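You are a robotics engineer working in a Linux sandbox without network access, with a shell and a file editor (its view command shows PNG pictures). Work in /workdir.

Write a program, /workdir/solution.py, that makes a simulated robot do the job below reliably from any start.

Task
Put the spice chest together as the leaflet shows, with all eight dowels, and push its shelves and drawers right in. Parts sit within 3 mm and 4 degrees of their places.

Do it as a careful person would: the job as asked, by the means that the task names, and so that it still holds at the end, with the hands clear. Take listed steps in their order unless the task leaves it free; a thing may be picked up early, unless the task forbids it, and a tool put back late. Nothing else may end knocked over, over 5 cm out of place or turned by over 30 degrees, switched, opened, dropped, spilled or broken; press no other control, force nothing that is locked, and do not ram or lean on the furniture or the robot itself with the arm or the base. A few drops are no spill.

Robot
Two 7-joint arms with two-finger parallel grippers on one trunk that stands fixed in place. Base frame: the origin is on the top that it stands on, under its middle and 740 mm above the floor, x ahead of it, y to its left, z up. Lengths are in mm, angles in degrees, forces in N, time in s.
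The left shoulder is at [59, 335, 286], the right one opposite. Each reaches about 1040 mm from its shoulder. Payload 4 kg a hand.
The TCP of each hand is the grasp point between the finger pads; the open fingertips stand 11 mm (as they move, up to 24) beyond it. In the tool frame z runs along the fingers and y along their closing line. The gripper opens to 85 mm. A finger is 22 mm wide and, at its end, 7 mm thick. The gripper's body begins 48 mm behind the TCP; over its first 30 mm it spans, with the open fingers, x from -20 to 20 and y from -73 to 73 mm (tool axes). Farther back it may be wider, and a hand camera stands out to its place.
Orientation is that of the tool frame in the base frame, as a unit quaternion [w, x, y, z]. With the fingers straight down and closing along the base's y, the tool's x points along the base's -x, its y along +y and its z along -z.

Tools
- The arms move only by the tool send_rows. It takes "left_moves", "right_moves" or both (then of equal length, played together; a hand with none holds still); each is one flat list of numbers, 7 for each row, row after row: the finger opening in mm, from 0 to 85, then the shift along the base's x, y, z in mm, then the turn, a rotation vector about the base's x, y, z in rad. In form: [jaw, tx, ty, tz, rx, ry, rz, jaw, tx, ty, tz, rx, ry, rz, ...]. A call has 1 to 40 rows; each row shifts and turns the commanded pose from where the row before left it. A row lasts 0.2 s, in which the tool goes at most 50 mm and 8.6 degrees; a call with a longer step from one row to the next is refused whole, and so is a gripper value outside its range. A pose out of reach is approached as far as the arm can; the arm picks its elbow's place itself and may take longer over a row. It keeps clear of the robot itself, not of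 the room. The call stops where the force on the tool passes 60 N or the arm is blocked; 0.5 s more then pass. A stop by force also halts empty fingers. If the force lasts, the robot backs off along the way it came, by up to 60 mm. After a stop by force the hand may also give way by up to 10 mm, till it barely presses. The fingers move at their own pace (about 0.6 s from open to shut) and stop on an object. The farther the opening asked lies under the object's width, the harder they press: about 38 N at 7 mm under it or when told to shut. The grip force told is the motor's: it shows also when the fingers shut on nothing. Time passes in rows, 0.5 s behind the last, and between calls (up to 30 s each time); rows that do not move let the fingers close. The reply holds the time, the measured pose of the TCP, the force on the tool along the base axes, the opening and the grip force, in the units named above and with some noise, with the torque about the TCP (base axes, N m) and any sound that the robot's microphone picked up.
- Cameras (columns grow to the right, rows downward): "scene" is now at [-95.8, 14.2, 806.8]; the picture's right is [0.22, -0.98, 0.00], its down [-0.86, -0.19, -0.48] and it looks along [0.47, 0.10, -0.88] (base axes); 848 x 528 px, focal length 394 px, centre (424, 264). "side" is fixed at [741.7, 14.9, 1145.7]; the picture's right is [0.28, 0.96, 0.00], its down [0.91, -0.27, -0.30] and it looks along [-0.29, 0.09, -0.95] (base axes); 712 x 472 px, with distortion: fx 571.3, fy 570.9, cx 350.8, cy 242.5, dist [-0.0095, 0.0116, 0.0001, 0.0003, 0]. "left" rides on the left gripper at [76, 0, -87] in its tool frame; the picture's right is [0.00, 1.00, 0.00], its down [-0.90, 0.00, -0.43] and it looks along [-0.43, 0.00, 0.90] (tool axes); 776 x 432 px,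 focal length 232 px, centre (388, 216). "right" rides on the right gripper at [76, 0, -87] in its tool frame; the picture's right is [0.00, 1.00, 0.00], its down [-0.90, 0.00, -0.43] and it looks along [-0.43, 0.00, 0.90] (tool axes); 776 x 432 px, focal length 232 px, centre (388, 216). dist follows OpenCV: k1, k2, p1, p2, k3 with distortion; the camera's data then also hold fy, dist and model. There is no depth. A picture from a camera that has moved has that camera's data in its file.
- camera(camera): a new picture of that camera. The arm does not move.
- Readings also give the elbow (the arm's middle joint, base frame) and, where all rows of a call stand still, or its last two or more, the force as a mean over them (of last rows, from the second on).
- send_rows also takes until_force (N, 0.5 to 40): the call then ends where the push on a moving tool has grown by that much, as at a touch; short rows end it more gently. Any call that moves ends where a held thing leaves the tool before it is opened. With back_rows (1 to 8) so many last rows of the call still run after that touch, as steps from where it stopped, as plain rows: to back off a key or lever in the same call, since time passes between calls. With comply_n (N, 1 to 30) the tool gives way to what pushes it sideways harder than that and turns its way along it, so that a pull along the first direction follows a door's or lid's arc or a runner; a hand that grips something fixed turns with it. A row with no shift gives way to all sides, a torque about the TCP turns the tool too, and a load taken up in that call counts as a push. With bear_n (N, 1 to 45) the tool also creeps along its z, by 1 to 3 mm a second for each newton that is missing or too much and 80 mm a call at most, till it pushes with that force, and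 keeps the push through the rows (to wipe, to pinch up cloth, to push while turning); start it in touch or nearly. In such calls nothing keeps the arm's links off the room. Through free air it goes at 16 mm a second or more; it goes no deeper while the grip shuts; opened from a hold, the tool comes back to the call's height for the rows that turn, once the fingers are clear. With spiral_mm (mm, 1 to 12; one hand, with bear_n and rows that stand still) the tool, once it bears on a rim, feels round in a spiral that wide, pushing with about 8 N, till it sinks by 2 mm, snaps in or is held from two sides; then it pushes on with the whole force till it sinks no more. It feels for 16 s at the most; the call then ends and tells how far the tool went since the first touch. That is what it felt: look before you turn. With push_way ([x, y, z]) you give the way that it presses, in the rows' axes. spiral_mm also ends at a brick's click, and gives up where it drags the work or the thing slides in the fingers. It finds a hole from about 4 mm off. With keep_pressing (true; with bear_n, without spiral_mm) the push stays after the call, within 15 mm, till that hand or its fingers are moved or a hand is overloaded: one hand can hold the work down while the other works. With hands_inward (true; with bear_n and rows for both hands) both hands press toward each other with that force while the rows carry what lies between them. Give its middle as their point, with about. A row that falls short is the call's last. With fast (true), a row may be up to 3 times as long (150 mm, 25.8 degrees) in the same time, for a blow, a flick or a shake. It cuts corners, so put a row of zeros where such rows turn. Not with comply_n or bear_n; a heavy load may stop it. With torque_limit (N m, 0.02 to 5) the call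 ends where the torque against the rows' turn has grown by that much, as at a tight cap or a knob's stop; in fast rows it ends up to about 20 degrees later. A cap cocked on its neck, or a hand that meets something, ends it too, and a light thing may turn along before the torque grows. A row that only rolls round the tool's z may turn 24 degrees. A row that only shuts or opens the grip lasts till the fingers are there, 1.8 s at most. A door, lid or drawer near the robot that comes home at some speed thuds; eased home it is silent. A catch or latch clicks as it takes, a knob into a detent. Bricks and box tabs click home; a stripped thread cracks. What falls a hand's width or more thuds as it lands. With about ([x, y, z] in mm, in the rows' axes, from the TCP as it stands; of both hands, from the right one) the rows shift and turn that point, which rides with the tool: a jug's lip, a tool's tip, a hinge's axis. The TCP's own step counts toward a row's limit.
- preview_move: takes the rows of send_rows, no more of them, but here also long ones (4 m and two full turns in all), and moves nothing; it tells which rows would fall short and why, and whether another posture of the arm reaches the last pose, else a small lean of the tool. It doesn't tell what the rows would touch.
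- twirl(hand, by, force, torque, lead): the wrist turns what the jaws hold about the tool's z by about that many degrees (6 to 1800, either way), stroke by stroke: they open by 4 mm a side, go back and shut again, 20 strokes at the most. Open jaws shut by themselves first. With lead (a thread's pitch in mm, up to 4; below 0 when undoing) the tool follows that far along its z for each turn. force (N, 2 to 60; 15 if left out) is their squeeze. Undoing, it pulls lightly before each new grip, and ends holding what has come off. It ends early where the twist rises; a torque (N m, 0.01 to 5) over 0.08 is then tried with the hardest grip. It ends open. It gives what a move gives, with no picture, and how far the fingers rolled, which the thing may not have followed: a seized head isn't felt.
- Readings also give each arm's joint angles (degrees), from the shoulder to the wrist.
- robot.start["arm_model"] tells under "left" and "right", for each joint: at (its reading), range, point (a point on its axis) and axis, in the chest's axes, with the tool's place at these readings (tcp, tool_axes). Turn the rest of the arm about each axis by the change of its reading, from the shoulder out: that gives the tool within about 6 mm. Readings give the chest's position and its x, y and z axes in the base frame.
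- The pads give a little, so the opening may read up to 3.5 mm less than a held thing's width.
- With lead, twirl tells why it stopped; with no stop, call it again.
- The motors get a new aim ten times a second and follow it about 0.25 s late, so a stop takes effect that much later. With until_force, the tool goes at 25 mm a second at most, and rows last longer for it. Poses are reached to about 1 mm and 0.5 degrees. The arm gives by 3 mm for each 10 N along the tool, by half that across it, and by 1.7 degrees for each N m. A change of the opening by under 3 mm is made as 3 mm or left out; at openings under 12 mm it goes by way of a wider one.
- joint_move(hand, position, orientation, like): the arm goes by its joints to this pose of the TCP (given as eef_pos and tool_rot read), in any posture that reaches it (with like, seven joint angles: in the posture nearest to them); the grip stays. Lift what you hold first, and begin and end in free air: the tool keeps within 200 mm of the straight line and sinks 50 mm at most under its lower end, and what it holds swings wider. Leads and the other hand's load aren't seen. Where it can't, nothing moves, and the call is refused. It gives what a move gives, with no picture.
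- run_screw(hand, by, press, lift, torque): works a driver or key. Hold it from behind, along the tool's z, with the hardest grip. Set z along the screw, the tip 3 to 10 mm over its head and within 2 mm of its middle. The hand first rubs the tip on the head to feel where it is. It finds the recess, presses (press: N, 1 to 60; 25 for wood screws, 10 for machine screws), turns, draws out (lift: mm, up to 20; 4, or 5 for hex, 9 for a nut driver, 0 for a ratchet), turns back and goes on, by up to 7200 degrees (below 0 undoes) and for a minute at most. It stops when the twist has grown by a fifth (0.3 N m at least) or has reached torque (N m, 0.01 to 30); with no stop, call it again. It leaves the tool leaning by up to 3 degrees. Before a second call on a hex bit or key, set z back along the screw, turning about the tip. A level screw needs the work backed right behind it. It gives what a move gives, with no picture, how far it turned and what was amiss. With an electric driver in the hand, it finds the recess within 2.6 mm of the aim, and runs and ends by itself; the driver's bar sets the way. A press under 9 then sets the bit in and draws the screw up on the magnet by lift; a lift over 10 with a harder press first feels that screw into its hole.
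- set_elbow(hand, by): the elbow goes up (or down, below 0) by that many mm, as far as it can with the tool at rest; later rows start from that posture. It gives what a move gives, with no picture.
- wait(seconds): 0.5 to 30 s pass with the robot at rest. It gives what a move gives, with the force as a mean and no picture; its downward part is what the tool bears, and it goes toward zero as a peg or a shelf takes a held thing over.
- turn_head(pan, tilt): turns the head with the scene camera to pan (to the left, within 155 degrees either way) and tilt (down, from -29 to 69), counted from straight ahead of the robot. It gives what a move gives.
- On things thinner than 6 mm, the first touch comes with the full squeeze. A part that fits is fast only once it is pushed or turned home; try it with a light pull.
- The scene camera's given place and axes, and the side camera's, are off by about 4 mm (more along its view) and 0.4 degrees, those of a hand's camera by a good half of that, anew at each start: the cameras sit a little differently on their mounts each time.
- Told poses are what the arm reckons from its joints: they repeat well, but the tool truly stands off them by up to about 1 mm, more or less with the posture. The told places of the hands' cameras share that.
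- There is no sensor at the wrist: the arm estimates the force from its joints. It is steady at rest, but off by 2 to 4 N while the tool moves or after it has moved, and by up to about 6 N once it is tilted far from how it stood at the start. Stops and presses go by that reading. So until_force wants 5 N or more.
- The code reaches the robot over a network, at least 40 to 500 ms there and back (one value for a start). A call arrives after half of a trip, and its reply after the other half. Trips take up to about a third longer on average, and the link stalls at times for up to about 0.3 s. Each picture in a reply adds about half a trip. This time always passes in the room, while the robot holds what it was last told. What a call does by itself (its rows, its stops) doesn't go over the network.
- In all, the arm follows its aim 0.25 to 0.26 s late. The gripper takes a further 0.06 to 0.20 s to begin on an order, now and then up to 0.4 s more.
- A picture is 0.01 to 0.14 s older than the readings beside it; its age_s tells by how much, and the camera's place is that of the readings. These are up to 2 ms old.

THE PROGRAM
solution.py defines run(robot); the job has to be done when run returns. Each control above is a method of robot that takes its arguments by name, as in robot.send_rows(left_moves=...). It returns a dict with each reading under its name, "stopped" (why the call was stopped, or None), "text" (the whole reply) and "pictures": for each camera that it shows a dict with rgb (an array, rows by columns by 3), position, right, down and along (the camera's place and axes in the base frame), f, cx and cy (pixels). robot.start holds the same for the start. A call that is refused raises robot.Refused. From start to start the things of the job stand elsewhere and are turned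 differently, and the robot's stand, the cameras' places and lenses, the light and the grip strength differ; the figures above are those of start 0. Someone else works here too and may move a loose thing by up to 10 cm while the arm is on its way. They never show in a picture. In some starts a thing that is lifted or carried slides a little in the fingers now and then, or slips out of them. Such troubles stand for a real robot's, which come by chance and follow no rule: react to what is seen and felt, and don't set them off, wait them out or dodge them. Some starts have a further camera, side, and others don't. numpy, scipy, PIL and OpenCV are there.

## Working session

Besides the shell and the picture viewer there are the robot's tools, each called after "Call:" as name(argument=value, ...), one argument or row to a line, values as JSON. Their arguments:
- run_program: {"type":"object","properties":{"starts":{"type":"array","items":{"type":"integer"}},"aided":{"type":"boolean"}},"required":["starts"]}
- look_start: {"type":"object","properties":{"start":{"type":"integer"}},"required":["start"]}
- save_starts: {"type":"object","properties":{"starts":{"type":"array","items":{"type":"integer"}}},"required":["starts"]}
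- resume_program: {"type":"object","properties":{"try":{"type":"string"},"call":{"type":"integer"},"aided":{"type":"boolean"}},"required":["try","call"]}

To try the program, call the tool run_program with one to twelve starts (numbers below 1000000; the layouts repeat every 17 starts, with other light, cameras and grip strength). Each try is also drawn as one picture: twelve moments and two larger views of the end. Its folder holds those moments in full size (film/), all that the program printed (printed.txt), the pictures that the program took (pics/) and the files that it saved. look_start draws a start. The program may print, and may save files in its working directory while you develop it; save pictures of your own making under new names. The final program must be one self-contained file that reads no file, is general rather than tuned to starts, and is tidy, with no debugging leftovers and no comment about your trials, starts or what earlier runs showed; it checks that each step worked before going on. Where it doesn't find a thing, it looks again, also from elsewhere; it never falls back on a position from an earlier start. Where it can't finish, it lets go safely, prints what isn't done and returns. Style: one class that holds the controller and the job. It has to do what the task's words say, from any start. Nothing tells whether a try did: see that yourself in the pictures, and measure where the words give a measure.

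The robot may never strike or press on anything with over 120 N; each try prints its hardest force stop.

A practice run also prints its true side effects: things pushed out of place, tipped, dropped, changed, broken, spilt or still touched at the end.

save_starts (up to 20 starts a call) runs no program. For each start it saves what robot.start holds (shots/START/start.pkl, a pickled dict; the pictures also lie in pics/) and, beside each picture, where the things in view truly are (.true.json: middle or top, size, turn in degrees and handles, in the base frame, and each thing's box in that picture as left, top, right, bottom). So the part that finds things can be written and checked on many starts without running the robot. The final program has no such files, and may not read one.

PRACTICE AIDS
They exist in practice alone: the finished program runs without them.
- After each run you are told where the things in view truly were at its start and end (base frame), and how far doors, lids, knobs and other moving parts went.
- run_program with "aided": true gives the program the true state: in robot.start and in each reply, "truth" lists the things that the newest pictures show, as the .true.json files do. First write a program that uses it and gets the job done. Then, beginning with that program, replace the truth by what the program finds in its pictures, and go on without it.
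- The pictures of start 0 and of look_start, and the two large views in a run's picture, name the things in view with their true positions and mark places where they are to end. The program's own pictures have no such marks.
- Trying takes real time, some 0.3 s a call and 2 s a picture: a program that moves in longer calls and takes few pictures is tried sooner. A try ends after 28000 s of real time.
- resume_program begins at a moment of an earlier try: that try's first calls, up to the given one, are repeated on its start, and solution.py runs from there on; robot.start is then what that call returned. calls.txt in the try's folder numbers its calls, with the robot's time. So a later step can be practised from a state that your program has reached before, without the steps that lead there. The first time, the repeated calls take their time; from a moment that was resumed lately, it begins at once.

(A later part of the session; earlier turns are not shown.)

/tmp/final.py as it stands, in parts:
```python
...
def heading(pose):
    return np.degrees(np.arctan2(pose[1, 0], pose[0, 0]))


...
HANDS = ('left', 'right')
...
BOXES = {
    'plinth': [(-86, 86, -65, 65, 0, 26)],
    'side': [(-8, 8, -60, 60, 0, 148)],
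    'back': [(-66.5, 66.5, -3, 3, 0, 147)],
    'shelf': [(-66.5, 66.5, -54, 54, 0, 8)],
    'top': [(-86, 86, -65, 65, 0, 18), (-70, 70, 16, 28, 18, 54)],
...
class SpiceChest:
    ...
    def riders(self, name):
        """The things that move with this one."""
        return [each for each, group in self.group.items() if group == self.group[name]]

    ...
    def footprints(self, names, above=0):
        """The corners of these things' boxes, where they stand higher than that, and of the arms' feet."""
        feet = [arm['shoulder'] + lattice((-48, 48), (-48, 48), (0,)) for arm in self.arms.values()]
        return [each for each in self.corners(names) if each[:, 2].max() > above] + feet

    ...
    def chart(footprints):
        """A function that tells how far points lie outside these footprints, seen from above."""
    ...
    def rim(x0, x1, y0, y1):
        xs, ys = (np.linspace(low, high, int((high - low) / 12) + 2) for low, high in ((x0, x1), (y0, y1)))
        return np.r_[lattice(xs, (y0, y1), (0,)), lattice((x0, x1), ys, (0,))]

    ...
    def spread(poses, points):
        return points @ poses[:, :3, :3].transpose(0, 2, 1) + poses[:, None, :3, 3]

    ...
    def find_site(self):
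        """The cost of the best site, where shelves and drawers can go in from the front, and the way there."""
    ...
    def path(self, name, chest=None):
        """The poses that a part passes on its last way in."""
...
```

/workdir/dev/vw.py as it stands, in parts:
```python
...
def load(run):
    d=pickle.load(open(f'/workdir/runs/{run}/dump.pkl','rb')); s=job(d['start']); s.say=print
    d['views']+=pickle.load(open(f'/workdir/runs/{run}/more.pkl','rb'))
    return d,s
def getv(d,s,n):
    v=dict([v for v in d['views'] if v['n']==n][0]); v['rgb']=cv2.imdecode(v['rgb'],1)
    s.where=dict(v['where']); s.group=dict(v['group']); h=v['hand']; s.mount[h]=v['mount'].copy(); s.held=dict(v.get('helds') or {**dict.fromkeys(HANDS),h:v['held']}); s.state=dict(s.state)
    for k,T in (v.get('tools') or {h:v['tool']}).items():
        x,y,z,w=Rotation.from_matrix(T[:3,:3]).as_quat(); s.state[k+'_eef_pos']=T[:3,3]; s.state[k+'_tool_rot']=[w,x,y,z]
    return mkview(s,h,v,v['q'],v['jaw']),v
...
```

View /workdir/runs/044_start104/film.png

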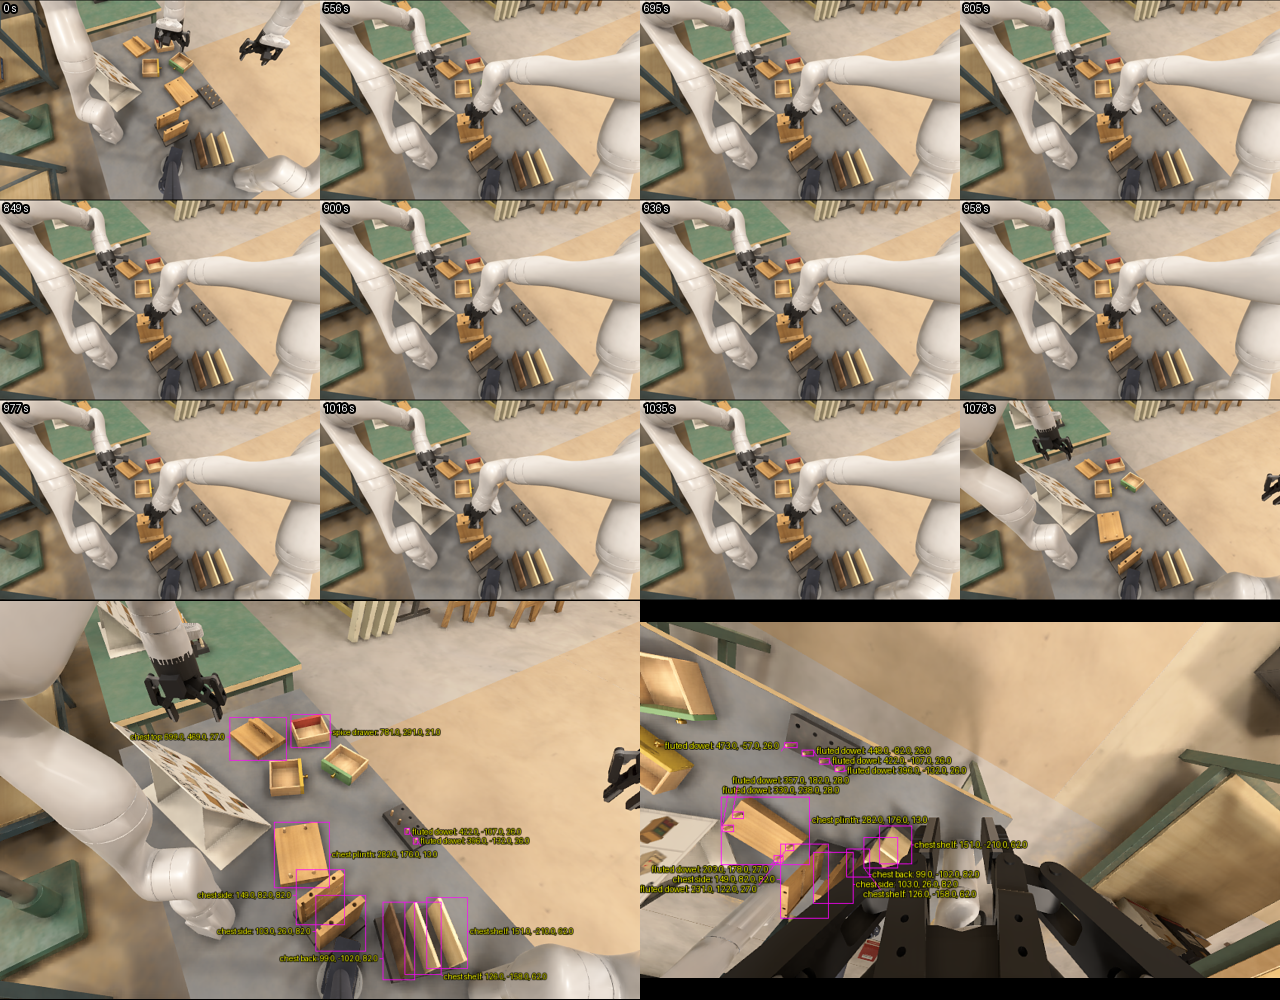

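```bash
cd /workdir && cat src/00_head.py
```

```text
"""Puts the spice chest together with two arms and their hand cameras.

Lengths are in mm and angles in degrees; a pose is a 4 x 4 matrix in the base frame.
A part's own frame lies under its middle, with x across the chest, y to its back and z up.
"""
import functools
import itertools
import math

import cv2
import numpy as np
from scipy import fft, sparse
from scipy.spatial.transform import Rotation


def shift(x=0.0, y=0.0, z=0.0):
    pose = np.eye(4)
    pose[:3, 3] = x, y, z
    return pose


def turn(axis, angle):
    pose = np.eye(4)
    pose[:3, :3] = Rotation.from_euler(axis, angle, degrees=True).as_matrix()
    return pose


def nudge(step):
    """The pose of a shift and a rotation vector, given as six numbers."""
    pose = shift(*step[:3])
    pose[:3, :3] = Rotation.from_rotvec(step[3:6], degrees=True).as_matrix()
    return pose


def change(start, end):
    """The shift and the rotation vector from one pose to another, in the outer axes."""
    twist = Rotation.from_matrix(end[:3, :3] @ start[:3, :3].T).as_rotvec(degrees=True)
    return np.r_[end[:3, 3] - start[:3, 3], twist]


def changed(pose, step):
    """The pose that such a change leads to."""
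    return shift(*(pose[:3, 3] + step[:3])) @ nudge([0, 0, 0, *step[3:]]) @ shift(*-pose[:3, 3]) @ pose


def carry(pose, points):
    return np.asarray(points, float) @ pose[:3, :3].T + pose[:3, 3]


def heading(pose):
    return np.degrees(np.arctan2(pose[1, 0], pose[0, 0]))


def unit(vectors):
    return vectors / np.maximum(np.linalg.norm(vectors, axis=-1, keepdims=True), 1e-9)


def lattice(*axes):
    return np.array(list(itertools.product(*axes)), float)


def tip(jaw):
    """How far the fingertips stand beyond the TCP at this opening."""
    return np.sqrt(57.15 ** 2 - (jaw / 2 - 5.4) ** 2) - 32.8


inverse = np.linalg.inv
HANDS = ('left', 'right')
DOWN = turn('y', 180)                       # fingers down, closing along y
UPPER_ARM, FOREARM, WRIST = 420.8, 314.4, 309.5
STIFFNESS = 1000.0                          # of each joint, N m per rad
SAG = 0.33                                  # what the tool gives besides, mm per N
PAD = 4.5                                   # radius of the balls that stand for the finger pads
BEVEL = 1.5                                 # of the shelves' edges
CAMERA = np.array([76.0, 0, -87])           # a hand camera's place in the tool frame
SURE, LIKELY = 0.7, 0.5                     # shares of a thing's edges that a picture has to bear out

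# Each kind of thing as boxes (x0, x1, y0, y1, z0, z1).
BOXES = {
    'plinth': [(-86, 86, -65, 65, 0, 26)],
    'side': [(-8, 8, -60, 60, 0, 148)],
    'back': [(-66.5, 66.5, -3, 3, 0, 147)],
    'shelf': [(-66.5, 66.5, -54, 54, 0, 8)],
    'top': [(-86, 86, -65, 65, 0, 18), (-70, 70, 16, 28, 18, 54)],
    'drawer': [(-61, 61, -54, -42, 0, 43), (-60.5, -54.5, -42, 54, 0, 41), (54.5, 60.5, -42, 54, 0, 41),
               (-54.5, 54.5, 48, 54, 0, 41), (-54.5, 54.5, -42, 48, 0, 5), (-6, 6, -72, -54, 15, 27)],
    'dowel': [(-4, 4, -4, 4, 0, 35)],
    'block': [(-72, 72, -40, 40, 0, 20)],
    'siderack': [(-65, 65, -65, 65, 0, 30)],
    'shelfrack': [(-70, 70, -80, 80, 0, 28)],
    'leaflet': [(-210, 210, 0, 3, 0, 300)],
    'stand': [(-210, 210, 0, 190, 0, 4)],
    'foot': [(-110, 55, -40, 40, 0, 115)],
    'pole': [(-24, 24, -18, 18, 0, 800), (-500, -24, -5, 5, 0, 800)],      # no arm is to reach round behind it
}
HOLES = {'plinth': lattice((-70, 70), (-35, 27), (26,)), 'side': lattice((0,), (-36, 26), (148,)),
         'block': lattice((-54, -18, 18, 54), (-22, 22), (20,))}
DEPTHS = {'plinth': 16, 'side': 22}                                # of the holes for the dowels
PANELS = ('side', 'back', 'shelf')
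SIDES, SHELVES = ('side left', 'side right'), ('shelf 0', 'shelf 1')
DRAWERS = ('drawer red', 'drawer yellow', 'drawer green')          # from the bottom up, as in the leaflet
HUES = dict(zip(DRAWERS, ((0.3, -0.25), (0.35, 0.2), (-0.35, 0.2))))     # of their fronts against the bare wood

# What stands together at the start: each member's pose in the frame of its group.
GROUPS = {
    'plinth': {'plinth': shift()},
    'top': {'top': shift()},
    **{name: {name: shift()} for name in DRAWERS},
    'block': {'block': shift(), **{f'dowel {i}': shift(x, y, 8) for i, (x, y, _) in enumerate(HOLES['block'])}},
    'siderack': {'siderack': shift(), 'side left': shift(-36, 0, 8), 'side right': shift(36, 0, 8)},
    'shelfrack': {'shelfrack': shift(), 'back': shift(0, 58, 8) @ turn('x', -3),
                  'shelf 0': shift(0, -62, 62) @ turn('x', -90), 'shelf 1': shift(0, -4, 62) @ turn('x', -90)},
    'stand': {'stand': shift(), 'leaflet': turn('x', -30)},
}
FIXED = {'foot': shift(), 'pole': shift(-10, 0, 100) @ turn('y', -12)}

# Each part's place in the chest, whose frame is the plinth's.
PLACES = {
    'side left': shift(-70, 1, 26), 'side right': shift(70, 1, 26), 'back': shift(0, 52.3, 26),
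    'shelf 0': shift(0, -5, 70), 'shelf 1': shift(0, -5, 122), 'top': shift(0, 0, 174),
    **{name: shift(0, -5, 26 + 52 * level) for level, name in enumerate(DRAWERS)},
}
# How each kind of part is handled: the poses in which it looks the same, the tool's poses on it, the width that
# the fingers close on, their play before that, and how far it is lifted to be free. The interim grips serve to
# move a part to a better spot.
BOTH_WAYS = (shift(), turn('z', 180))
HANDLING = {
    'plinth': dict(alike=[shift()], width=70, play=15, lift=30,
                   grips=[shift(x, -4, 44.5) @ way @ DOWN for x in (-70, 70) for way in BOTH_WAYS]),
    'dowel': dict(alike=[turn('z', yaw) for yaw in range(0, 360, 15)], width=8, play=13, lift=40,
                  grips=[shift(z=38.3) @ DOWN],
                  lying=[shift(z=z) @ turn('y', tilt) @ shift(z=reach) @ way @ DOWN
                         for tilt, z, reach in ((90, 28, 21.3), (80, 24, 23.0), (68, 22, 25.0)) for way in BOTH_WAYS],
                  interim=[shift(z=17.5) @ turn('x', 90) @ shift(x, 0, reach) @ way @ DOWN
                           for x, reach in ((0, 20), (-7, 21.6), (7, 21.6)) for way in BOTH_WAYS]),
    'side': dict(alike=[shift()], width=16, play=18, lift=35,
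                 grips=[shift(0, -5, 140) @ turn('x', tilt) @ turn('z', 90) @ way @ DOWN
                        for tilt in (0, 20, -20) for way in BOTH_WAYS]),
    'back': dict(alike=BOTH_WAYS, width=6, play=20, lift=35,
                 grips=[shift(z=140) @ turn('y', tilt) @ DOWN for tilt in (0, 20, -20)]),
    'shelf': dict(alike=[shift(), shift(z=8) @ turn('y', 180)], width=8, play=18, lift=35,
                  grips=[shift(way * x, y, 4) @ turn('x', 90) @ turn('y', way * skew) @ DOWN for way in (1, -1)
                         for skew, x, y in ((0, 0, -48), (18, 0, -48), (36, 0, -48), (54, 15, -48), (72, 42, -45),
                                            (90, 52, -40))][1:]),
    'top': dict(alike=[shift()], width=12, play=20, lift=30,
                grips=[shift(0, 22, 45 + abs(tilt) / 10) @ turn('y', tilt) @ way @ DOWN
                       for tilt in (0, 20, -20, 40, -40) for way in BOTH_WAYS]),
    'drawer': dict(alike=[shift()], width=6, play=20, lift=30,
                   grips=[shift(x, y, 21) @ turn('x', tilt) @ turn('z', 90) @ way @ DOWN @ shift(z=-22)
                          for tilt, y in ((12, -20), (28, -9), (45, 4)) for x in (-57.5, 57.5) for way in BOTH_WAYS],
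                   interim=[wall @ shift(0, np.sign(tilt) * 6, 21) @ turn('x', tilt) @ turn('z', 90) @ way @ DOWN
                            @ shift(z=-22) for tilt in (0, 25, -25, 45, -45) for way in BOTH_WAYS
                            for wall in (shift(-57.5, 3), shift(57.5, 3), shift(0, 51) @ turn('z', 90))]),
}
# For what slides in: the middle of its leading edge, with z along its way, the length of that way, how much of it
# is done in the grip, its half width and that of its opening, and how far out it may seem to be when it is in.
SLIDING = {
    'back': dict(lead=turn('x', 180), way=148, held=148, half=66.5, wall=67),
    'shelf': dict(lead=shift(0, 54, 4) @ turn('x', -90), way=108, held=42, half=66.5, wall=67, doubt=3),
    'drawer': dict(lead=shift(0, 54, 20.5) @ turn('x', -90), way=108, held=42, half=60.5, wall=62, doubt=9),
}
CROWNS = {'dowel': (0, 0, 35), 'side': (0, -5, 148), 'back': (0, 0, 147), 'top': (0, 22, 54)}      # where to press
SINK = np.array([0, 0, -1.0])
# Steps (shifts and turns) by which a thing may be off: on the table, between the fingers, as a lying dowel, and in
# the chest as a side, as the back, and as a shelf or a drawer.
SHOVES = lattice(range(-24, 25, 3), range(-24, 25, 3), (0,), (0,), (0,), np.linspace(-9, 9, 13))
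SLIPS = lattice(range(-10, 11, 2), (0,), range(-10, 15, 2), (0,), np.linspace(-12, 12, 17), (0,))
LONG_SLIPS = lattice(range(-20, 21, 2), (0,), range(-10, 31, 2), (0,), np.linspace(-18, 18, 25), (0,))
ROLLS = lattice((0,), range(-12, 13, 2), (-3, 0, 3), range(-15, 16, 5), (0,), (0,))
LEANS = lattice((0,), (0,), (0,), (0,), np.linspace(-6, 6, 25), (0,))
RISES = lattice((0,), (0,), range(0, 41, 2), (0,), (0,), (0,))
RUNS = lattice((0,), range(-20, 21, 2), (0,), (0,), (0,), (0,))
LEVELS = (0, 5, 19, 26, 29, 130)                                   # heights of the tops that a dowel may fall onto
LYING = shift(z=4) @ turn('y', 90) @ shift(z=-17.5)                # a dowel that has fallen over
```

```bash
cd /workdir && cat dev/hook.py | head -120; cat > /tmp/a.py <<'E'
import sys; sys.path.insert(0,'/workdir/dev')
from vw import *
np.set_printoptions(precision=1,suppress=True,linewidth=200)
d,s=load('044_start104')
print(list(d['marks']))
for tag in ['dowel 4 of the plinth','mishap 212','making room before the plinth']:
    m=pickle.loads(d['marks'][tag])
    print(tag,{k:(v[:2,3],round(heading(v))) for k,v in m['where'].items() if k in('plinth','siderack','block','stand')})
print([ (v['n'],v['hand']) for v in d['views'] if 200<v['n']<270])
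for r in d['log']:
    if 209<=r['n']<=213: print(r)
E
python3 /tmp/a.py | cut -c1-1500
```

```text
import pickle, time, glob
np.set_printoptions(precision=2,suppress=True,linewidth=220)
MID={'dowel':(0,0,17.5),'side':(0,0,74),'back':(0,0,73.5),'shelf':(0,0,4),'top':(0,0,27),'drawer':(0,-9,21.5),'plinth':(0,0,13)}
class Dev(SpiceChest):
    last=None
    def __init__(s,robot):
        s.log=[]; s.shots=[]; s.truth=robot.start.get('truth'); s.n=0; s.out=open('log.txt','w'); s.marks={}; s.at={}
        super().__init__(robot)
    def say(s,*a): print('%d@%.0f'%(s.n,s.state['clock']),*a,file=s.out,flush=True)
    def call(s,control,**k):
        s.n+=1
        try: ok=super().call(control,**k)
        except Unfinished: s.say('LOST',control,s.state['stopped'],[(h,s.tool(h)[:3,3].round()) for h in HANDS],[l[:100] for l in s.state['text'].split('\n') if 'sound' in l or 'thud' in l]); raise
        if not ok: s.say('STOP',control,s.state['stopped'],[l[:160] for l in s.state['text'].split('\n') if not l.startswith(('left_','right_','chest ','head ','clock','left joints','right joints','stopped'))])
        return ok
    def rep(s,a,start):
        s.say('     '+' | '.join('%.1f %s %s'%((inverse(start)@l['tool'])[2,3],(change(start,l['tool'])[:3]@start[:3,:2]).round(1),(l['F']@start[:3,:3]).round().astype(int)) for l in s.log[a:]).replace('  ',' ').replace('[ ','['))
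    def press(s,h,start,*a,**k):
        n=len(s.log); r=super().press(h,start,*a,**k); s.say('     ',' '.join('%.1f/%d'%(start[2,3]-l['tool'][2,3],l['F'][2]) for l in s.log[n:]),'side',(s.log[-2]['tool']-start)[:2,3].round(1),s.log[-2]['F'][:2].round()); return r
    def auto(s):
        import re
        here=np.r_[s.tool('left')[:3,3],s.tool('right')[:3,3]]; C=[]
        for f in sorted(glob.glob('/workdir/runs/*/log.txt'),reverse=True):
            tags=[m[2] for l in open(f) if (m:=re.match(r'\d+@(\d+) MARK (.*)',l)) and abs(int(m[1])-s.state['clock'])<2]
            if not tags: continue
            m=pickle.load(open(f.replace('log.txt','dump.pkl'),'rb'))
            C+=[(np.abs(m['at'][t]-here).max(),f,t,m['marks'][t]) for t in tags]
            if C and min(C)[0]<1: break
        e,f,tag,state=min(C); assert e<15,e
        s.__dict__.update(pickle.loads(state)); s.say('restored',f,tag,e); s.aim={h:s.tool(h) for h in HANDS} if e>1 else s.aim; return tag
    def go(s,h,*goals,**k):
        r=super().go(h,*goals,**k); goal=goals[-1]
        s.log.append(dict(n=s.n,h=h,goal=goal,tool=s.tool(h),q=s.joints(h),F=s.force(h),T=s.state[h+'_ft_torque'],op=s.state[h+'_opening'],t=s.state['clock'],ok=r)); return r
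    def snap(s,h):
        s.n+=1; r=s.robot.camera(camera=h); p=r['pictures'][h]; s.truth=r.get('truth',s.truth) if h in HANDS else s.truth; s.htruth=r.get('truth')
        s.shots.append(dict(p,n=s.n,hand=h,q={k:s.joints(k) for k in HANDS},jaw={k:s.state[k+'_opening'] for k in HANDS},where=dict(s.where),group=dict(s.group),mount=s.mount[h].copy(),held=s.held.get(h),helds=dict(s.held),tool=s.tool(h) if h in HANDS else None,tools={k:s.tool(k) for k in HANDS},truth=s.htruth))
        if h in HANDS and s.held[h] and s.truth and s.held[h][0]!=s.last:
            name=s.held[h][0]; k=s.kind(name); c=carry(s.where[name],MID[k]); T=[t for t in s.truth if k in t['name']]
            if T: t=min(T,key=lambda t:np.linalg.norm(t['centre']-c)); s.say('   HELD off',name,((t['centre']-c)@s.tool(h)[:3,:3]).round(1),'yaw',round((t['yaw']-heading(s.where[name])+45)%90-45),'tilt',t['tilt'])
        if h in HANDS: s.last=s.held[h] and s.held[h][0]
        return s.view(h,p)
    def show(s,*names):
        s.say('   truth',[(t['name'][-6:],[int(v) for v in t['centre']],int(t['yaw']),t['tilt'],t['foot_top_z']) for t in s.truth or [] if any(n in t['name'] for n in names)])
    def mark(s,tag):
        s.marks[tag]=pickle.dumps({k:v for k,v in s.__dict__.items() if k not in('robot','state','log','shots','out','marks','at','outlines','truth','bearings')}); s.at[tag]=np.r_[s.tool('left')[:3,3],s.tool('right')[:3,3]]; s.say('MARK',tag)
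    def restore(s,f,tag): s.__dict__.update(pickle.loads(pickle.load(open(f,'rb'))['marks'][tag]))
    def dump(s):
        for v in s.shots: v['rgb']=cv2.imencode('.jpg',np.asarray(v['rgb'],np.uint8),[cv2.IMWRITE_JPEG_QUALITY,96])[1]
        pickle.dump(dict(start={k:v for k,v in s.robot.start.items() if k!='pictures'},views=s.shots[:150],log=s.log,marks=s.marks,at=s.at),open('dump.pkl','wb'))
        pickle.dump(s.shots[150:],open('more.pkl','wb'))
def xy(T): return np.r_[T[:3,3],heading(T)]
def run(robot):
    s=Dev(robot)
    try: body(s)
    except BaseException as e:
        import traceback; s.say(traceback.format_exc()[-1500:]); print('FAILED',repr(e)[:200])
    finally: s.dump()
['finding the parts', 'checking the left camera', 'checking the right camera', 'dowel 1 of the plinth', 'dowel 2 of the plinth', 'dowel 3 of the plinth', 'dowel 4 of the plinth', 'mishap 212', 'making room before the plinth', 'side left brought', 'mishap 356', 'mishap 441', 'mishap 525', 'mishap 601', 'mishap 686', 'mishap 771', 'mishap 852', 'mishap 936']
dowel 4 of the plinth {'plinth': (array([425.7,  66.8]), -129), 'block': (array([ 448.1, -105. ]), 47), 'siderack': (array([174.1,  53. ]), 46), 'stand': (array([446.8, 479.1]), 64)}
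mishap 212 {'plinth': (array([366.9, 150.7]), 94), 'block': (array([ 448.1, -105. ]), 47), 'siderack': (array([174.1,  53. ]), 46), 'stand': (array([446.8, 479.1]), 64)}
making room before the plinth {'plinth': (array([281.8, 175.3]), 26), 'block': (array([ 448.1, -105. ]), 47), 'siderack': (array([126.9,  52.8]), 51), 'stand': (array([446.8, 479.1]), 64)}
[(206, 'scene'), (208, 'right'), (209, 'scene'), (213, 'scene'), (214, 'scene'), (219, 'left'), (223, 'right'), (226, 'left'), (228, 'left'), (230, 'left'), (232, 'left'), (235, 'right'), (237, 'right'), (239, 'right'), (241, 'right'), (243, 'right'), (244, 'scene'), (248, 'left'), (252, 'right'), (255, 'right'), (256, 'scene'), (262, 'right'), (263, 'scene'), (264, 'scene'), (266, 'right'), (268, 'right')]
{'n': 210, 'h': 'right', 'goal': array([[ -0.6,  -0.8,   0. , 466.7],
       [ -0.8,   0.6,   0. , 123.8],
       [ -0. ,   0. ,  -1. ,  44.8],
       [  0. ,   0. ,   0. ,   1. ]]), 'tool': array([[ -0.6,  -0.8,  -0. , 466.1],
       [ -0.8,   0.6,  -0. , 124.1],
       [  0. ,  -0. ,  -1. ,  44.6],
       [  0. ,   0. ,   0. ,   1. ]]), 'q': array([ 25.2,  68.6, -58.2,  66.2,  56.1,  72.6, 151.4]), 'F': array([0.1, 0.3, 0.3]), 'T': [0.04, -0.09, 0.07], 'op': 85.0, 't': 346.5, 'ok': True}
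{'n': 211, 'h': 'right', 'goal': array([[ -0.6,  -0.8,   0. , 466.7],
       [ -0.8,   0.6,   0. , 123.8],
       [ -0. ,   0. ,  -1. ,  44.8],
       [  0. ,   0. ,   0. ,   1. ]]), 'tool': array([[ -0.6,  -0.8,   0. , 466.4],
       [ -0.8,   0.6,  -0. , 123.8],
       [ -0. ,  -0. ,  -1. ,  47.2],
       [  0. ,   0. ,   0. ,   1. ]]), 'q': array([ 25. ,  68.3, -58.2,  66.5,  56.1,  72.5, 151.3]), 'F': array([-1.2, -2. ,  3.4]), 'T': [0.36, 0.11, 0.09], 'op': 67.2, 't': 352.2, 'ok': True}
```

```bash
cd /workdir && cat > /tmp/a.py <<'E'
import sys; sys.path.insert(0,'/workdir/dev')
from vw import *
np.set_printoptions(precision=1,suppress=True,linewidth=200)
d,s=load('044_start104')
ims=[]
for n in (209,213,214):
    V,v=getv(d,s,n)
    print(n,[(t['name'][-7:],[int(x) for x in t['centre']],int(t['yaw']),t['tilt']) for t in v['truth'] if 'plinth' in t['name'] or 'side' in t['name'] or 'rack' in t['name']], v['jaw'])
    ims.append(v['rgb'][:,:,::-1])
for n in (219,223):
    V,v=getv(d,s,n)
    print(n,[(t['name'][-7:],[int(x) for x in t['centre']],int(t['yaw']),t['tilt']) for t in v['truth'] if 'plinth' in t['name'] or 'side' in t['name'] or 'rack' in t['name']])
cv2.imwrite('/tmp/m.png',np.vstack([cv2.resize(i[120:420,200:680],None,fx=2,fy=2) for i in ims[:2]]))
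E
python3 /tmp/a.py | cut -c1-1500
```

```text
209 [(' plinth', [426, 67, 13], -129, 0), ('st side', [148, 29, 82], 46, 0), ('st side', [199, 81, 82], -134, 180)] {'left': 85.0, 'right': 0.0}
213 [(' plinth', [312, 35, 13], -171, 0), ('st side', [108, 26, 82], 52, 0), ('st side', [152, 83, 82], -128, 180)] {'left': 85.0, 'right': 8.0}
214 [(' plinth', [312, 35, 13], -171, 0), ('st side', [108, 27, 82], 52, 1), ('st side', [151, 81, 82], -128, 179)] {'left': 85.0, 'right': 8.0}
219 [(' plinth', [351, -343, 337], 77, 4), ('st side', [104, 26, 82], 51, 0), ('st side', [149, 82, 82], -129, 180), ('de rack', [126, 54, 15], 51, 0)]
223 [(' plinth', [339, 72, 13], -153, 0), ('st side', [104, 26, 82], 51, 0), ('st side', [149, 82, 82], -129, 180)]
```

View /tmp/m.png

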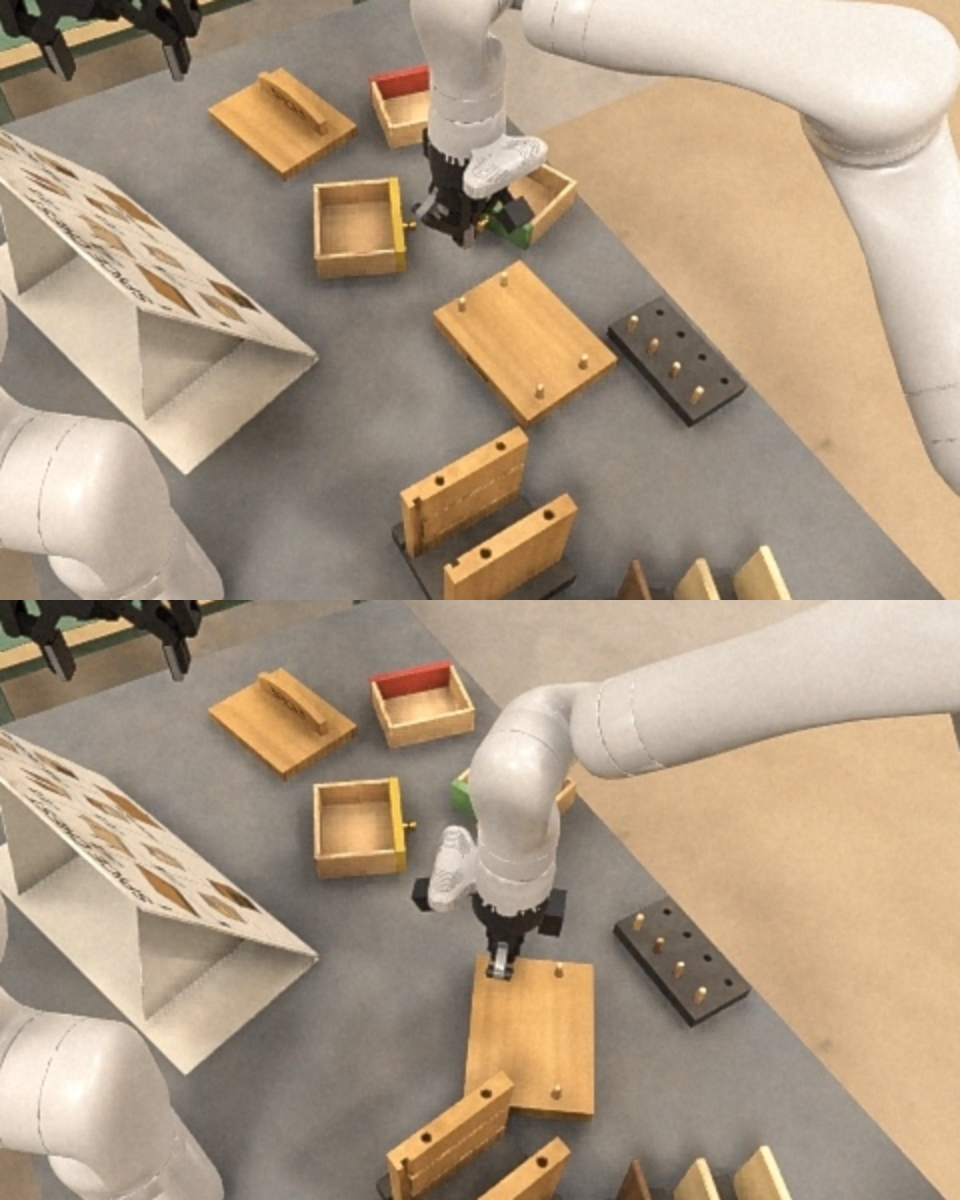

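```bash
cd /workdir && cat src/25_search.py; cat > /tmp/a.py <<'E'
import sys; sys.path.insert(0,'/workdir/dev')
from vw import *
np.set_printoptions(precision=1,suppress=True,linewidth=200)
d,s=load('044_start104')
V,v=getv(d,s,206)
s.__dict__.update(pickle.loads(d['marks']['dowel 4 of the plinth']))
for h in HANDS: s.state[h+'_joint angles']=v['q'][h]
cost,way=s.find_site()
others=[n for n in s.where if n not in s.riders('plinth')]
way=np.array(way)
for n in ('block','siderack','drawer yellow','drawer green'):
    free=s.chart(s.footprints([n]))
    print(n,free(s.spread(way,s.rim(*BOXES['plinth'][0][:4]))).min(1))
print(np.array([[*p[:2,3],heading(p)] for p in way]).T)
E
python3 /tmp/a.py | cut -c1-1500
```

```text
    def layer(self, views, z, corner, shape, grain):
        """What the pictures show of a level plane: its edges, by doubled angle, and its three tones."""
        xs, ys = np.meshgrid(*(corner[k] + grain * np.arange(2 * shape[k]) / 2 for k in (0, 1)), indexing='ij')
        points = np.dstack([xs, ys, np.full(xs.shape, z)])
        total, weights = np.zeros((*xs.shape, 5), np.float32), np.full(xs.shape, 0.05, np.float32)
        for view in views:
            pixels = self.project(view, points)
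            rays = self.eye(view)[:3, 3] - points
            steep = np.maximum(rays[..., 2], 0) / np.linalg.norm(rays, axis=2)
            weight = cv2.erode(self.sample(view['clear'], pixels, cv2.INTER_NEAREST), np.ones((5, 5), np.uint8))
            weight = weight * steep ** 4 * (self.eye(view)[:3, 2] @ -rays.transpose(0, 2, 1) > 20)
            tones = cv2.GaussianBlur(self.sample(view['tones'], pixels), (0, 0), 0.8)
            gx, gy = (cv2.Sobel(tones, cv2.CV_32F, k, 1 - k) / 4 for k in (0, 1))
            xx, yy, xy = (gx * gx).sum(2), (gy * gy).sum(2), (gx * gy).sum(2)
            edge = np.dstack([xx - yy, 2 * xy]) / (xx + yy + 0.02)[..., None]
            total += np.dstack([edge, tones - view['grey']]) * weight[..., None]
            weights += weight
        total /= weights[..., None]
        total[..., :2] = cv2.GaussianBlur(total[..., :2], (0, 0), 1.0)
        return total[::2, ::2]

    def pattern(self, members):
        """What marks things from above: level outlines, and spots whose tone differs from that beside them."""
        lines, spots = {}, {}

        def line(start, end):
            along = end - start
            points = np.linspace(start, end, int(np.linalg.norm(along) / 3) + 3)[1:-1]
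            normal = np.full(len(points), np.degrees(np.arctan2(along[0], -along[1])))
            lines.setdefault(2 * round(points[:, 2].mean() / 2), []).append(np.c_[points[:, :2], normal])

        def spot(inner, outer, tone):
            spots.setdefault((2 * round(inner[:, 2].mean() / 2), tone), []).append((inner[:, :2], outer[:, :2]))

        def around(points, radius):
            return (points[:, None] + radius * lattice((-1, 1), (-1, 1), (0,))).reshape(-1, 3)

        kinds = {self.kind(name) for name in members}
        hidden = kinds - {'top'} if 'top' in kinds else {'shelf'} if 'plinth' in kinds else {'siderack', 'shelfrack'}
        for name, place in members.items():
            kind = self.kind(name)
            box = np.reshape((-61, 61, -54, 54, 0, 42) if kind == 'drawer' else BOXES[kind][0], (3, 2))
            up = np.abs(place[2, :3]).argmax()
            i, j = (up + 1) % 3, (up + 2) % 3
            corners = np.full((5, 3), float(box[up, int(place[2, up] > 0)]))
            corners[:, i], corners[:, j] = box[i, [0, 1, 1, 0, 0]], box[j, [0, 0, 1, 1, 0]]
            corners = carry(place, corners)
            across = np.arange(-54, 55, 6)
            if kind in hidden:
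                continue
            if kind == 'dowel' and up == 2:
                head = corners[:4].mean(0, keepdims=True) - (0, 0, 5)
                spot(head, around(head, 11), (0.45, 0.25, 0))
                continue
            if kind == 'stand':
                ends = np.arange(-200, 201, 10)
                line(*carry(place, [(-200, 0, 3), (200, 0, 3)]))
                spot(*(carry(place, lattice(ends, (y,), (10,))) for y in (20, -20)), (0.4, 0, 0))
                continue
            if kind == 'leaflet':
                line(*carry(place, [(-200, 0, 300), (200, 0, 300)]))
                for x in (-210, 210):
                    line(*carry(place, [(x, 0, 140), (x, 0, 160)]))
                continue
            for start, end in itertools.pairwise(corners):
                line(start, end)
            sizes = np.diff(box)[[i, j], 0]
            if kind == 'drawer':
                front, inside = (carry(place, lattice(across, ys, (42,))) for ys in ((-48,), (-10, 10, 30)))
                spot(front, inside, (0, HUES[name][0], 0))
                spot(front, inside, (0, 0, HUES[name][1]))
            elif kind == 'shelf' and up != 2 or kind == 'dowel' or (sizes.min() > 100 and 'side' not in kinds - {kind}):
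                rim = np.concatenate([np.linspace(start, end, 9)[1:-1] for start, end in itertools.pairwise(corners)])
                out = np.repeat(unit(corners[1:] + corners[:-1] - 2 * corners[:4].mean(0)), 7, 0)
                spot(rim - out * min(sizes.min() / 2, 10), rim + out * 9,
                     (0.45, 0, 0) if kind == 'shelf' else (0, 0.5, 0))
            if kind == 'top':
                for y in (16, 28):
                    line(*carry(place, [(-54, y, 50), (54, y, 50)]))
            if kind in HOLES and up == 2 and not kinds & {'dowel', 'back'} and (kind == 'side' or len(members) == 1):
                holes = carry(place, HOLES[kind])
                beside = carry(place, np.r_[HOLES[kind] + (0, 11, 0), HOLES[kind] - (0, 11, 0)])
                spot(holes, beside, (-0.5 if kind == 'side' else -0.3, 0, 0))
        return ([(z, np.concatenate(each)) for z, each in lines.items()],
                [(z, *map(np.concatenate, zip(*each)), tone) for (z, tone), each in spots.items()])

    def search(self, members, views, middle=(450, -30), reach=(560, 720), count=4):
        """The likeliest poses, within reach of a place, of things that stand together; each with its score."""
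        lines, spots = self.pattern(members)
        grain, margin = (8.0, 280) if 'stand' in members else (3.5, 115)
        shape = tuple(fft.next_fast_len(int(2 * (each + margin) / grain), True) for each in reach)
        corner = np.array(middle) - grain * np.array(shape) / 2
        spectra = {z: fft.rfft2(self.layer(views, z, corner, shape, grain), axes=(0, 1))
                   for z in {term[0] for term in lines + spots}}

        def stencil(points, values, yaw):
            cells = -(points @ turn('z', yaw)[:2, :2].T) / grain
            image, low = np.zeros(shape, np.float32), np.floor(cells).astype(int)
            for step in lattice((0, 1), (0, 1)).astype(int):
                share = np.prod(1 - np.abs(cells - low - step), axis=1)
                np.add.at(image, tuple(((low + step) % shape).T), values * share / len(points))
            return fft.rfft2(image)

        best, yaws = np.full(shape, -1.0), np.zeros(shape)
        for yaw in range(0, 360, 5):
            terms = []
            for z, line in lines:
                doubled = np.radians(2 * (line[:, 2] + yaw))
                terms.append(1.5 * sum(spectra[z][..., k] * stencil(line[:, :2], wave(doubled), yaw)
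                                       for k, wave in enumerate((np.cos, np.sin))))
            for z, inner, outer, tone in spots:
                terms.append(spectra[z][..., 2:] @ np.float32(np.divide(tone, np.dot(tone, tone)))
                             * (stencil(inner, 1, yaw) - stencil(outer, 1, yaw)))
            score = np.mean([np.clip(fft.irfft2(term, shape), -0.5, 1) for term in terms], 0)
            yaws[score > best] = yaw
            best = np.maximum(best, score)
        places = corner + grain * np.dstack(np.meshgrid(*map(np.arange, shape), indexing='ij'))
        best[(np.abs(places - middle) > reach).any(2)] = -1
        found = []
        for _ in range(count):
            cell = np.unravel_index(best.argmax(), shape)
            found.append((shift(*places[cell]) @ turn('z', yaws[cell]), best[cell]))
            best[np.linalg.norm(places - places[cell], axis=2) < 25] = -1
        return found
sites [inf 23. 26. inf inf inf 25. inf inf inf 36. 43. inf inf inf 28. inf 24. inf inf inf 22. inf inf inf 27. inf inf 18.]
block [ 24.   30.8  34.8  35.2  36.8  47.9  53.2  46.4  38.   28.4  30.   44.8  66.   74.4  77.2  77.5  84.7  94.3  99.5 106.7 113.6 130.4 151.2]
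siderack [58.8 52.  54.8 59.9 67.1 65.6 67.2 63.2 57.2 49.2 38.  44.8 54.8 64.4 67.5 69.5 73.1 61.5 44.  28.4 21.2 21.2 26.4]
drawer yellow [84.  75.6 70.3 69.5 73.2 70.8 68.8 78.8 88.  93.1 91.9 90.3 91.2 93.2 90.7 85.5 74.7 71.5 65.9 65.5 67.1 69.9 72.3]
drawer green [ 36.4  37.2  43.6  50.3  54.7  64.8  64.8  64.8  61.2  55.5  61.1  68.3  75.5  74.8  79.6  86.3  92.7 112.8 130.8 146.4 162.  165.4 167. ]
[[ 425.7  425.7  425.7  425.7  425.7  415.7  415.7  415.7  415.7  415.7  405.7  395.7  385.7  385.7  385.7  385.7  385.7  375.7  365.7  355.7  345.7  335.7  325.7]
 [  66.8   66.8   66.8   66.8   66.8   76.8   86.8   86.8   86.8   86.8   96.8  106.8  116.8  116.8  116.8  116.8  126.8  136.8  146.8  156.8  156.8  166.8  176.8]
 [-129.  -136.5 -144.  -151.5 -159.  -166.5 -174.   178.5  171.   163.5  156.   148.5  141.   133.5  126.   118.5  111.   103.5   96.    88.5   81.    73.5   66. ]]
```

```bash
cd /workdir && cat > /tmp/a.py <<'E'
import sys,glob,re,pickle,numpy as np
np.set_printoptions(precision=1,suppress=True,linewidth=200)
for f in sorted(glob.glob('runs/04[04]_*/log.txt')+glob.glob('runs/035_*/log.txt')):
    L=[l for l in open(f) if ' drag' in l]
    if not L: continue
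    d=pickle.load(open(f.replace('log.txt','dump.pkl'),'rb'))
    log=d['log']
    for i,r in enumerate(log):
        if abs(r['goal'][2,3]-44.5)<1.5 and 64<r['op']<73 and log[i-1]['op']>80:
            print(f[5:18],r['n'],r['h'],'dt %.1f'%(r['t']-log[i-1]['t']),'z %.1f %.1f %.1f'%(r['goal'][2,3],log[i-1]['tool'][2,3],r['tool'][2,3]),r['op'],r['F'],r['T'],'| %.1f'%log[i+1]['tool'][2,3],log[i+1]['op'],log[i+1]['F'],log[i+1]['T'])
    for l in L:
        if 'cost' in l: print('      ',l.strip()[:120])
E
python3 /tmp/a.py | cut -c1-200
```

```text
035_start77/l 234 right dt 5.6 z 44.3 44.4 45.8 67.3 [-2.   1.1  3.4] [-0.41, -0.05, 0.02] | 46.0 67.3 [ 2.2 -0.6  4.6] [-0.01, 0.09, 0.01]
       229@357 drag right cost 1.2 8 8 [-50.   20.    0.    0.    0.    7.5]
035_start78/l 224 left dt 5.9 z 44.7 45.0 45.5 68.8 [0.4 0.7 5.5] [0.09, 0.38, 0.19] | 44.4 68.8 [ 0.5 -3.1 -1.5] [0.12, 0.17, 0.07]
       217@384 drag left cost 3.8 19 19 [160. 160.   0.  -0.  -0. -90.]
035_start79/l 210 right dt 5.9 z 44.1 43.5 44.6 68.8 [-3.2  2.8  2.8] [-0.19, -0.4, 0.01] | 43.8 68.8 [ 0.5 -0.8 -2. ] [0.07, 0.12, 0.16]
035_start79/l 220 right dt 5.9 z 44.9 44.7 45.2 68.8 [-0.6  1.   4.8] [-0.59, -0.13, 0.05] | 45.2 68.8 [ 2.1 -0.4  4.7] [0.09, 0.17, 0.07]
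       205@360 drag right cost 0.8 14 14 [  0.    0.    0.    0.    0.  -82.5]
       215@410 drag right cost 0.1 4 4 [ 1.34  4.44 -0.38  0.24  0.1  -4.11]
035_start80/l 203 right dt 5.8 z 44.9 45.1 45.7 68.8 [ 0.6 -2.2  2.2] [0.08, 0.01, 0.0] | 45.1 68.8 [ 0.6 -1.4 -0.4] [-0.02, -0.17, 0.08]
       197@317 drag right cost 2.1 29 29 [-230.    90.     0.     0.     0.    37.5]
035_start81/l 212 right dt 5.9 z 44.1 43.8 44.6 68.7 [0.  2.7 5.6] [-0.22, 0.03, 0.25] | 43.8 68.7 [-1.6 -1.3  1.1] [0.09, -0.15, 0.19]
       206@315 drag right cost 1.5 13 13 [ 20.   30.    0.    0.    0.  -52.5]
035_start82/l 207 left dt 5.7 z 44.8 44.6 45.4 68.9 [-0.1 -2.5  1.8] [0.07, 0.09, 0.16] | 44.6 68.9 [-0.3 -1.7 -1.6] [0.42, 0.0, -0.09]
       201@307 drag left cost 1.3 14 14 [ 10.  -30.    0.    0.    0.   82.5]
035_start83/l 209 left dt 5.9 z 44.7 45.0 45.2 68.7 [-0.5  0.3 -2.6] [-0.1, 0.01, 0.2] | 43.9 68.7 [ 0.4 -1.5 -1.9] [-0.07, 0.03, 0.11]
035_start83/l 219 left dt 6.0 z 44.8 45.0 45.1 68.7 [-0.5  1.5 -0.3] [-0.2, -0.21, 0.05] | 45.0 68.7 [-2.7 -1.8 -0.8] [-0.18, -0.19, 0.06]
       204@359 drag left cost 1.4 21 21 [ -10.    0.    0.   -0.   -0. -135.]
       214@413 drag left cost 0.2 4 4 [-0.07  5.63 -0.37 -0.12  0.11 -4.43]
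035_start84/l 196 left dt 5.5 z 44.7 44.2 45.0 68.0 [ 1.  -0.9  4. ] [0.22, -0.1, -0.15] | 44.7 68.0 [3.8 2.  4.1] [0.34, 0.4, -0.03]
035_start84/l 207 left dt 5.6 z 45.0 44.4 45.8 68.0 [ 3.   1.4 -1. ] [-0.11, 0.36, -0.16] | 45.7 68.0 [ 1.8 -0.2  3.5] [-0.27, 0.26, 0.24]
       191@274 drag left cost 1.5 22 22 [  50.   -60.     0.    -0.    -0.  -142.5]
       202@328 drag left cost 0.2 4 4 [-0.78  4.94 -0.81  0.23  0.35 -3.97]
035_start86/l 211 right dt 5.6 z 44.7 45.3 44.9 68.7 [0.7 1.  1.2] [0.03, 0.16, 0.1] | 44.7 68.7 [ 1.  -0.4  0.8] [0.05, 0.51, 0.29]
       206@286 drag right cost 3.4 12 12 [-90.  30.   0.   0.   0.   0.]
035_start92/l 216 right dt 5.9 z 44.5 43.9 44.9 68.9 [ 2.2 -1.2  1.6] [-0.04, 0.12, -0.03] | 44.7 68.9 [ 3.  -1.7 -0.1] [-0.05, 0.08, 0.15]
       210@389 drag right cost 3.5 33 33 [-90.  300.    0.    0.    0.   22.5]
040_start84/l 197 right dt 5.6 z 44.9 44.3 45.9 68.8 [-2.7 -0.9  5.3] [0.27, -0.19, -0.01] | 44.3 68.8 [-0.4  0.5  1.7] [-0.04, -0.02, 0.2]
040_start84/l 208 right dt 5.6 z 44.7 44.8 45.3 68.8 [ 0.8  1.  -0.5] [0.08, -0.09, -0.09] | 45.0 68.8 [-0.2 -3.4  4.1] [0.35, 0.13, 0.02]
       191@274 drag right cost 2.2 24 24 [ 110.   -60.     0.    -0.    -0.  -157.5]
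       203@334 drag right cost 0.1 4 4 [ 0.37  5.05 -0.56 -0.23  0.03 -4.  ]
040_start85/l 204 left dt 5.6 z 44.8 44.3 45.0 68.9 [ 0.5 -0.6  0.7] [-0.2, 0.16, 0.04] | 44.2 68.9 [ 0.1  2.2 -0.4] [-0.27, -0.14, 0.15]
       199@275 drag left cost 1.2 18 18 [ -30.    70.     0.    -0.    -0.  -112.5]
040_start87/l 206 right dt 5.6 z 44.7 44.9 45.4 68.8 [-0.7 -0.8  2.9] [0.21, 0.11, -0.01] | 43.9 68.8 [-0.9  0.1  0.6] [0.42, -0.13, 0.09]
040_start87/l 218 right dt 5.7 z 45.4 45.9 46.0 68.4 [0.5 3.3 1.8] [-0.24, 0.09, 0.08] | 45.8 68.4 [-2.7  2.1  4.4] [-0.05, 0.04, 0.04]
       201@298 drag right cost 3.7 25 25 [-100.  110.    0.   -0.   -0. -165.]
       212@356 drag right cost 1.1 4 4 [ 6.22 -1.94 -0.24  0.03  0.16 -5.5 ]
040_start88/l 210 left dt 5.6 z 44.6 44.5 45.2 68.6 [-1.4 -0.9  3.8] [0.45, -0.57, 0.13] | 44.5 68.6 [-1.3  0.3  0.7] [-0.14, -0.1, -0.05]
       205@292 drag left cost 0.3 12 12 [ 60. -90.   0.   0.   0.  30.]
040_start89/l 227 left dt 5.6 z 44.3 43.6 44.3 68.9 [-0.1  0.2 -0.7] [0.0, 0.11, 0.06] | 44.0 68.9 [-0.5  0.5  0.9] [-0.3, 0.08, 0.25]
       222@340 drag left cost 1.5 17 17 [   0.  -10.    0.   -0.   -0. -105.]
040_start90/l 212 left dt 5.8 z 44.4 43.9 44.8 68.9 [-0.3  1.5  1.3] [0.07, -0.47, -0.19] | 43.8 68.9 [ 0.2 -2.4 -1.6] [0.31, -0.17, -0.18]
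       207@344 drag left cost 1.6 11 11 [-80.  50.   0.   0.   0.  15.]
040_start91/l 209 left dt 5.6 z 44.7 44.7 45.7 68.3 [-1.8 -0.1  3.9] [0.15, -0.29, 0.01] | 45.0 68.0 [-1.7 -2.1  5.9] [-0.01, 0.03, -0.15]
       204@286 drag left cost 0.8 9 9 [-20.  40.   0.   0.   0.  45.]
040_start92/l 221 right dt 5.8 z 44.7 44.8 45.7 68.9 [ 2.  -0.7  8.4] [-0.41, 0.2, -0.06] | 44.6 68.9 [ 0.8 -0.4 -0.3] [-0.37, 0.08, -0.02]
       215@400 drag right cost 3.5 33 33 [-90.  300.    0.    0.    0.   22.5]
040_start93/l 205 left dt 5.7 z 44.6 44.8 45.2 68.8 [-2.8 -0.3  0.3] [-0.06, -0.26, 0.08] | 43.5 68.8 [ 0.2  0.6 -0.7] [0.07, -0.16, -0.15]
040_start93/l 216 left dt 5.7 z 45.3 44.9 46.0 68.8 [0.3 1.7 4.6] [0.31, -0.1, 0.07] | 45.7 68.8 [-4.3  1.4  6. ] [-0.14, -0.34, 0.1]
       200@309 drag left cost 1.0 20 20 [-90.   80.    0.    0.    0.  127.5]
       211@364 drag left cost 0.1 4 4 [ 1.83 -5.6  -0.57 -0.05  0.34  4.75]
040_start97/l 221 left dt 5.6 z 44.7 44.2 45.4 68.4 [-1.2  1.2  5. ] [-0.09, 0.1, 0.32] | 44.6 68.4 [ 0.   0.  -2.8] [0.0, 0.17, 0.28]
       214@362 drag left cost 6.1 14 14 [-100.   60.    0.    0.    0.   30.]
044_start100/ 200 left dt 5.9 z 44.3 44.1 44.6 68.0 [-0.2  2.2  0.7] [-0.3, 0.33, 0.06] | 44.5 68.0 [ 2.   1.6 -1. ] [-0.19, 0.11, 0.15]
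044_start100/ 210 left dt 5.9 z 44.7 44.5 45.5 68.0 [0.9 3.9 6.1] [0.1, 0.04, 0.11] | 45.6 68.0 [-1.9  2.   3. ] [-0.09, -0.1, 0.1]
       195@338 drag left cost 1.6 20 20 [ -30.    40.     0.    -0.    -0.  -127.5]
       205@392 drag left cost 0.2 4 4 [-0.56  5.61 -0.32 -0.25  0.21 -4.63]
044_start101/ 205 right dt 5.9 z 45.8 45.9 46.4 68.9 [-1.2 -2.3  4.8] [0.31, -0.03, 0.19] | 45.3 68.9 [ 0.5 -0.6  4.2] [0.26, 0.02, -0.25]
       199@354 drag right cost 2.3 23 23 [  60.  -70.    0.   -0.   -0. -150.]
044_start102/ 200 left dt 5.7 z 44.4 44.1 44.9 68.8 [ 1.2 -0.4  4.4] [-0.08, 0.38, -0.2] | 43.8 68.8 [0.7 1.  1.8] [0.03, 0.44, 0.06]
       195@287 drag left cost 1.4 18 18 [ -30.    70.     0.    -0.    -0.  -112.5]
044_start103/ 209 right dt 5.9 z 44.6 44.4 45.2 68.8 [-1.2  0.2  3.2] [-0.17, -0.28, -0.06] | 45.0 68.8 [ 1.5  1.  -1.1] [0.24, 0.11, -0.19]
       204@358 drag right cost 3.3 23 23 [-200.   50.    0.    0.    0.   15.]
044_start104/ 211 right dt 5.7 z 44.8 44.6 47.2 67.2 [-1.2 -2.   3.4] [0.36, 0.11, 0.09] | 82.9 8.0 [ 0.5  0.8 -3.9] [0.01, -0.16, 0.04]
044_start104/ 258 right dt 5.7 z 44.4 43.9 45.8 68.2 [ 3.4 -3.3  5.1] [0.31, 0.37, 0.33] | 45.5 68.9 [-0.3 -4.1  3.1] [0.32, 0.0, 0.22]
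       206@310 drag right cost 3.7 25 25 [-100.  110.    0.   -0.   -0. -165.]
       252@438 drag right cost 0.7 14 14 [-60. 110.   0.  -0.  -0.  -0.]
044_start94/l 209 left dt 5.6 z 44.5 44.4 45.0 69.3 [-0.1  1.9  0.7] [0.11, -0.02, 0.03] | 44.5 69.3 [ 0.4  0.1 -0.6] [0.11, -0.11, 0.07]
       204@298 drag left cost 1.0 8 8 [-50.   20.    0.    0.    0.    7.5]
044_start95/l 204 left dt 5.6 z 44.7 43.8 44.9 69.2 [1.1 2.1 0.6] [-0.14, 0.24, 0.07] | 44.5 69.2 [ 0.3 -1.6 -3.7] [0.34, -0.03, 0.16]
       199@298 drag left cost 6.6 18 18 [-150.  120.    0.    0.    0.   15.]
044_start96/l 204 right dt 5.6 z 44.4 44.7 44.9 68.8 [-3.3 -1.3  3.6] [0.02, -0.39, -0.04] | 44.5 68.8 [-1.1 -3.2 -0.6] [0.37, -0.23, -0.24]
       199@286 drag right cost 3.7 12 12 [-30.   10.    0.    0.    0.  -67.5]
044_start98/l 208 right dt 5.7 z 44.8 44.9 45.5 68.7 [ 0.9 -1.3  3.4] [0.25, 0.42, -0.13] | 44.9 68.7 [ 2.3 -2.1  2.3] [0.06, 0.38, -0.15]
       202@303 drag right cost 1.5 12 12 [ 20.  30.   0.   0.   0. -45.]
044_start99/l 210 left dt 5.5 z 45.0 43.8 46.0 68.0 [ 0.1 -3.2  4.2] [0.23, -0.19, -0.26] | 45.0 68.0 [ 0.  -0.5 -0.8] [0.34, 0.12, -0.21]
       204@275 drag left cost 1.3 14 14 [ 10.  -30.    0.    0.    0.   82.5]
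```

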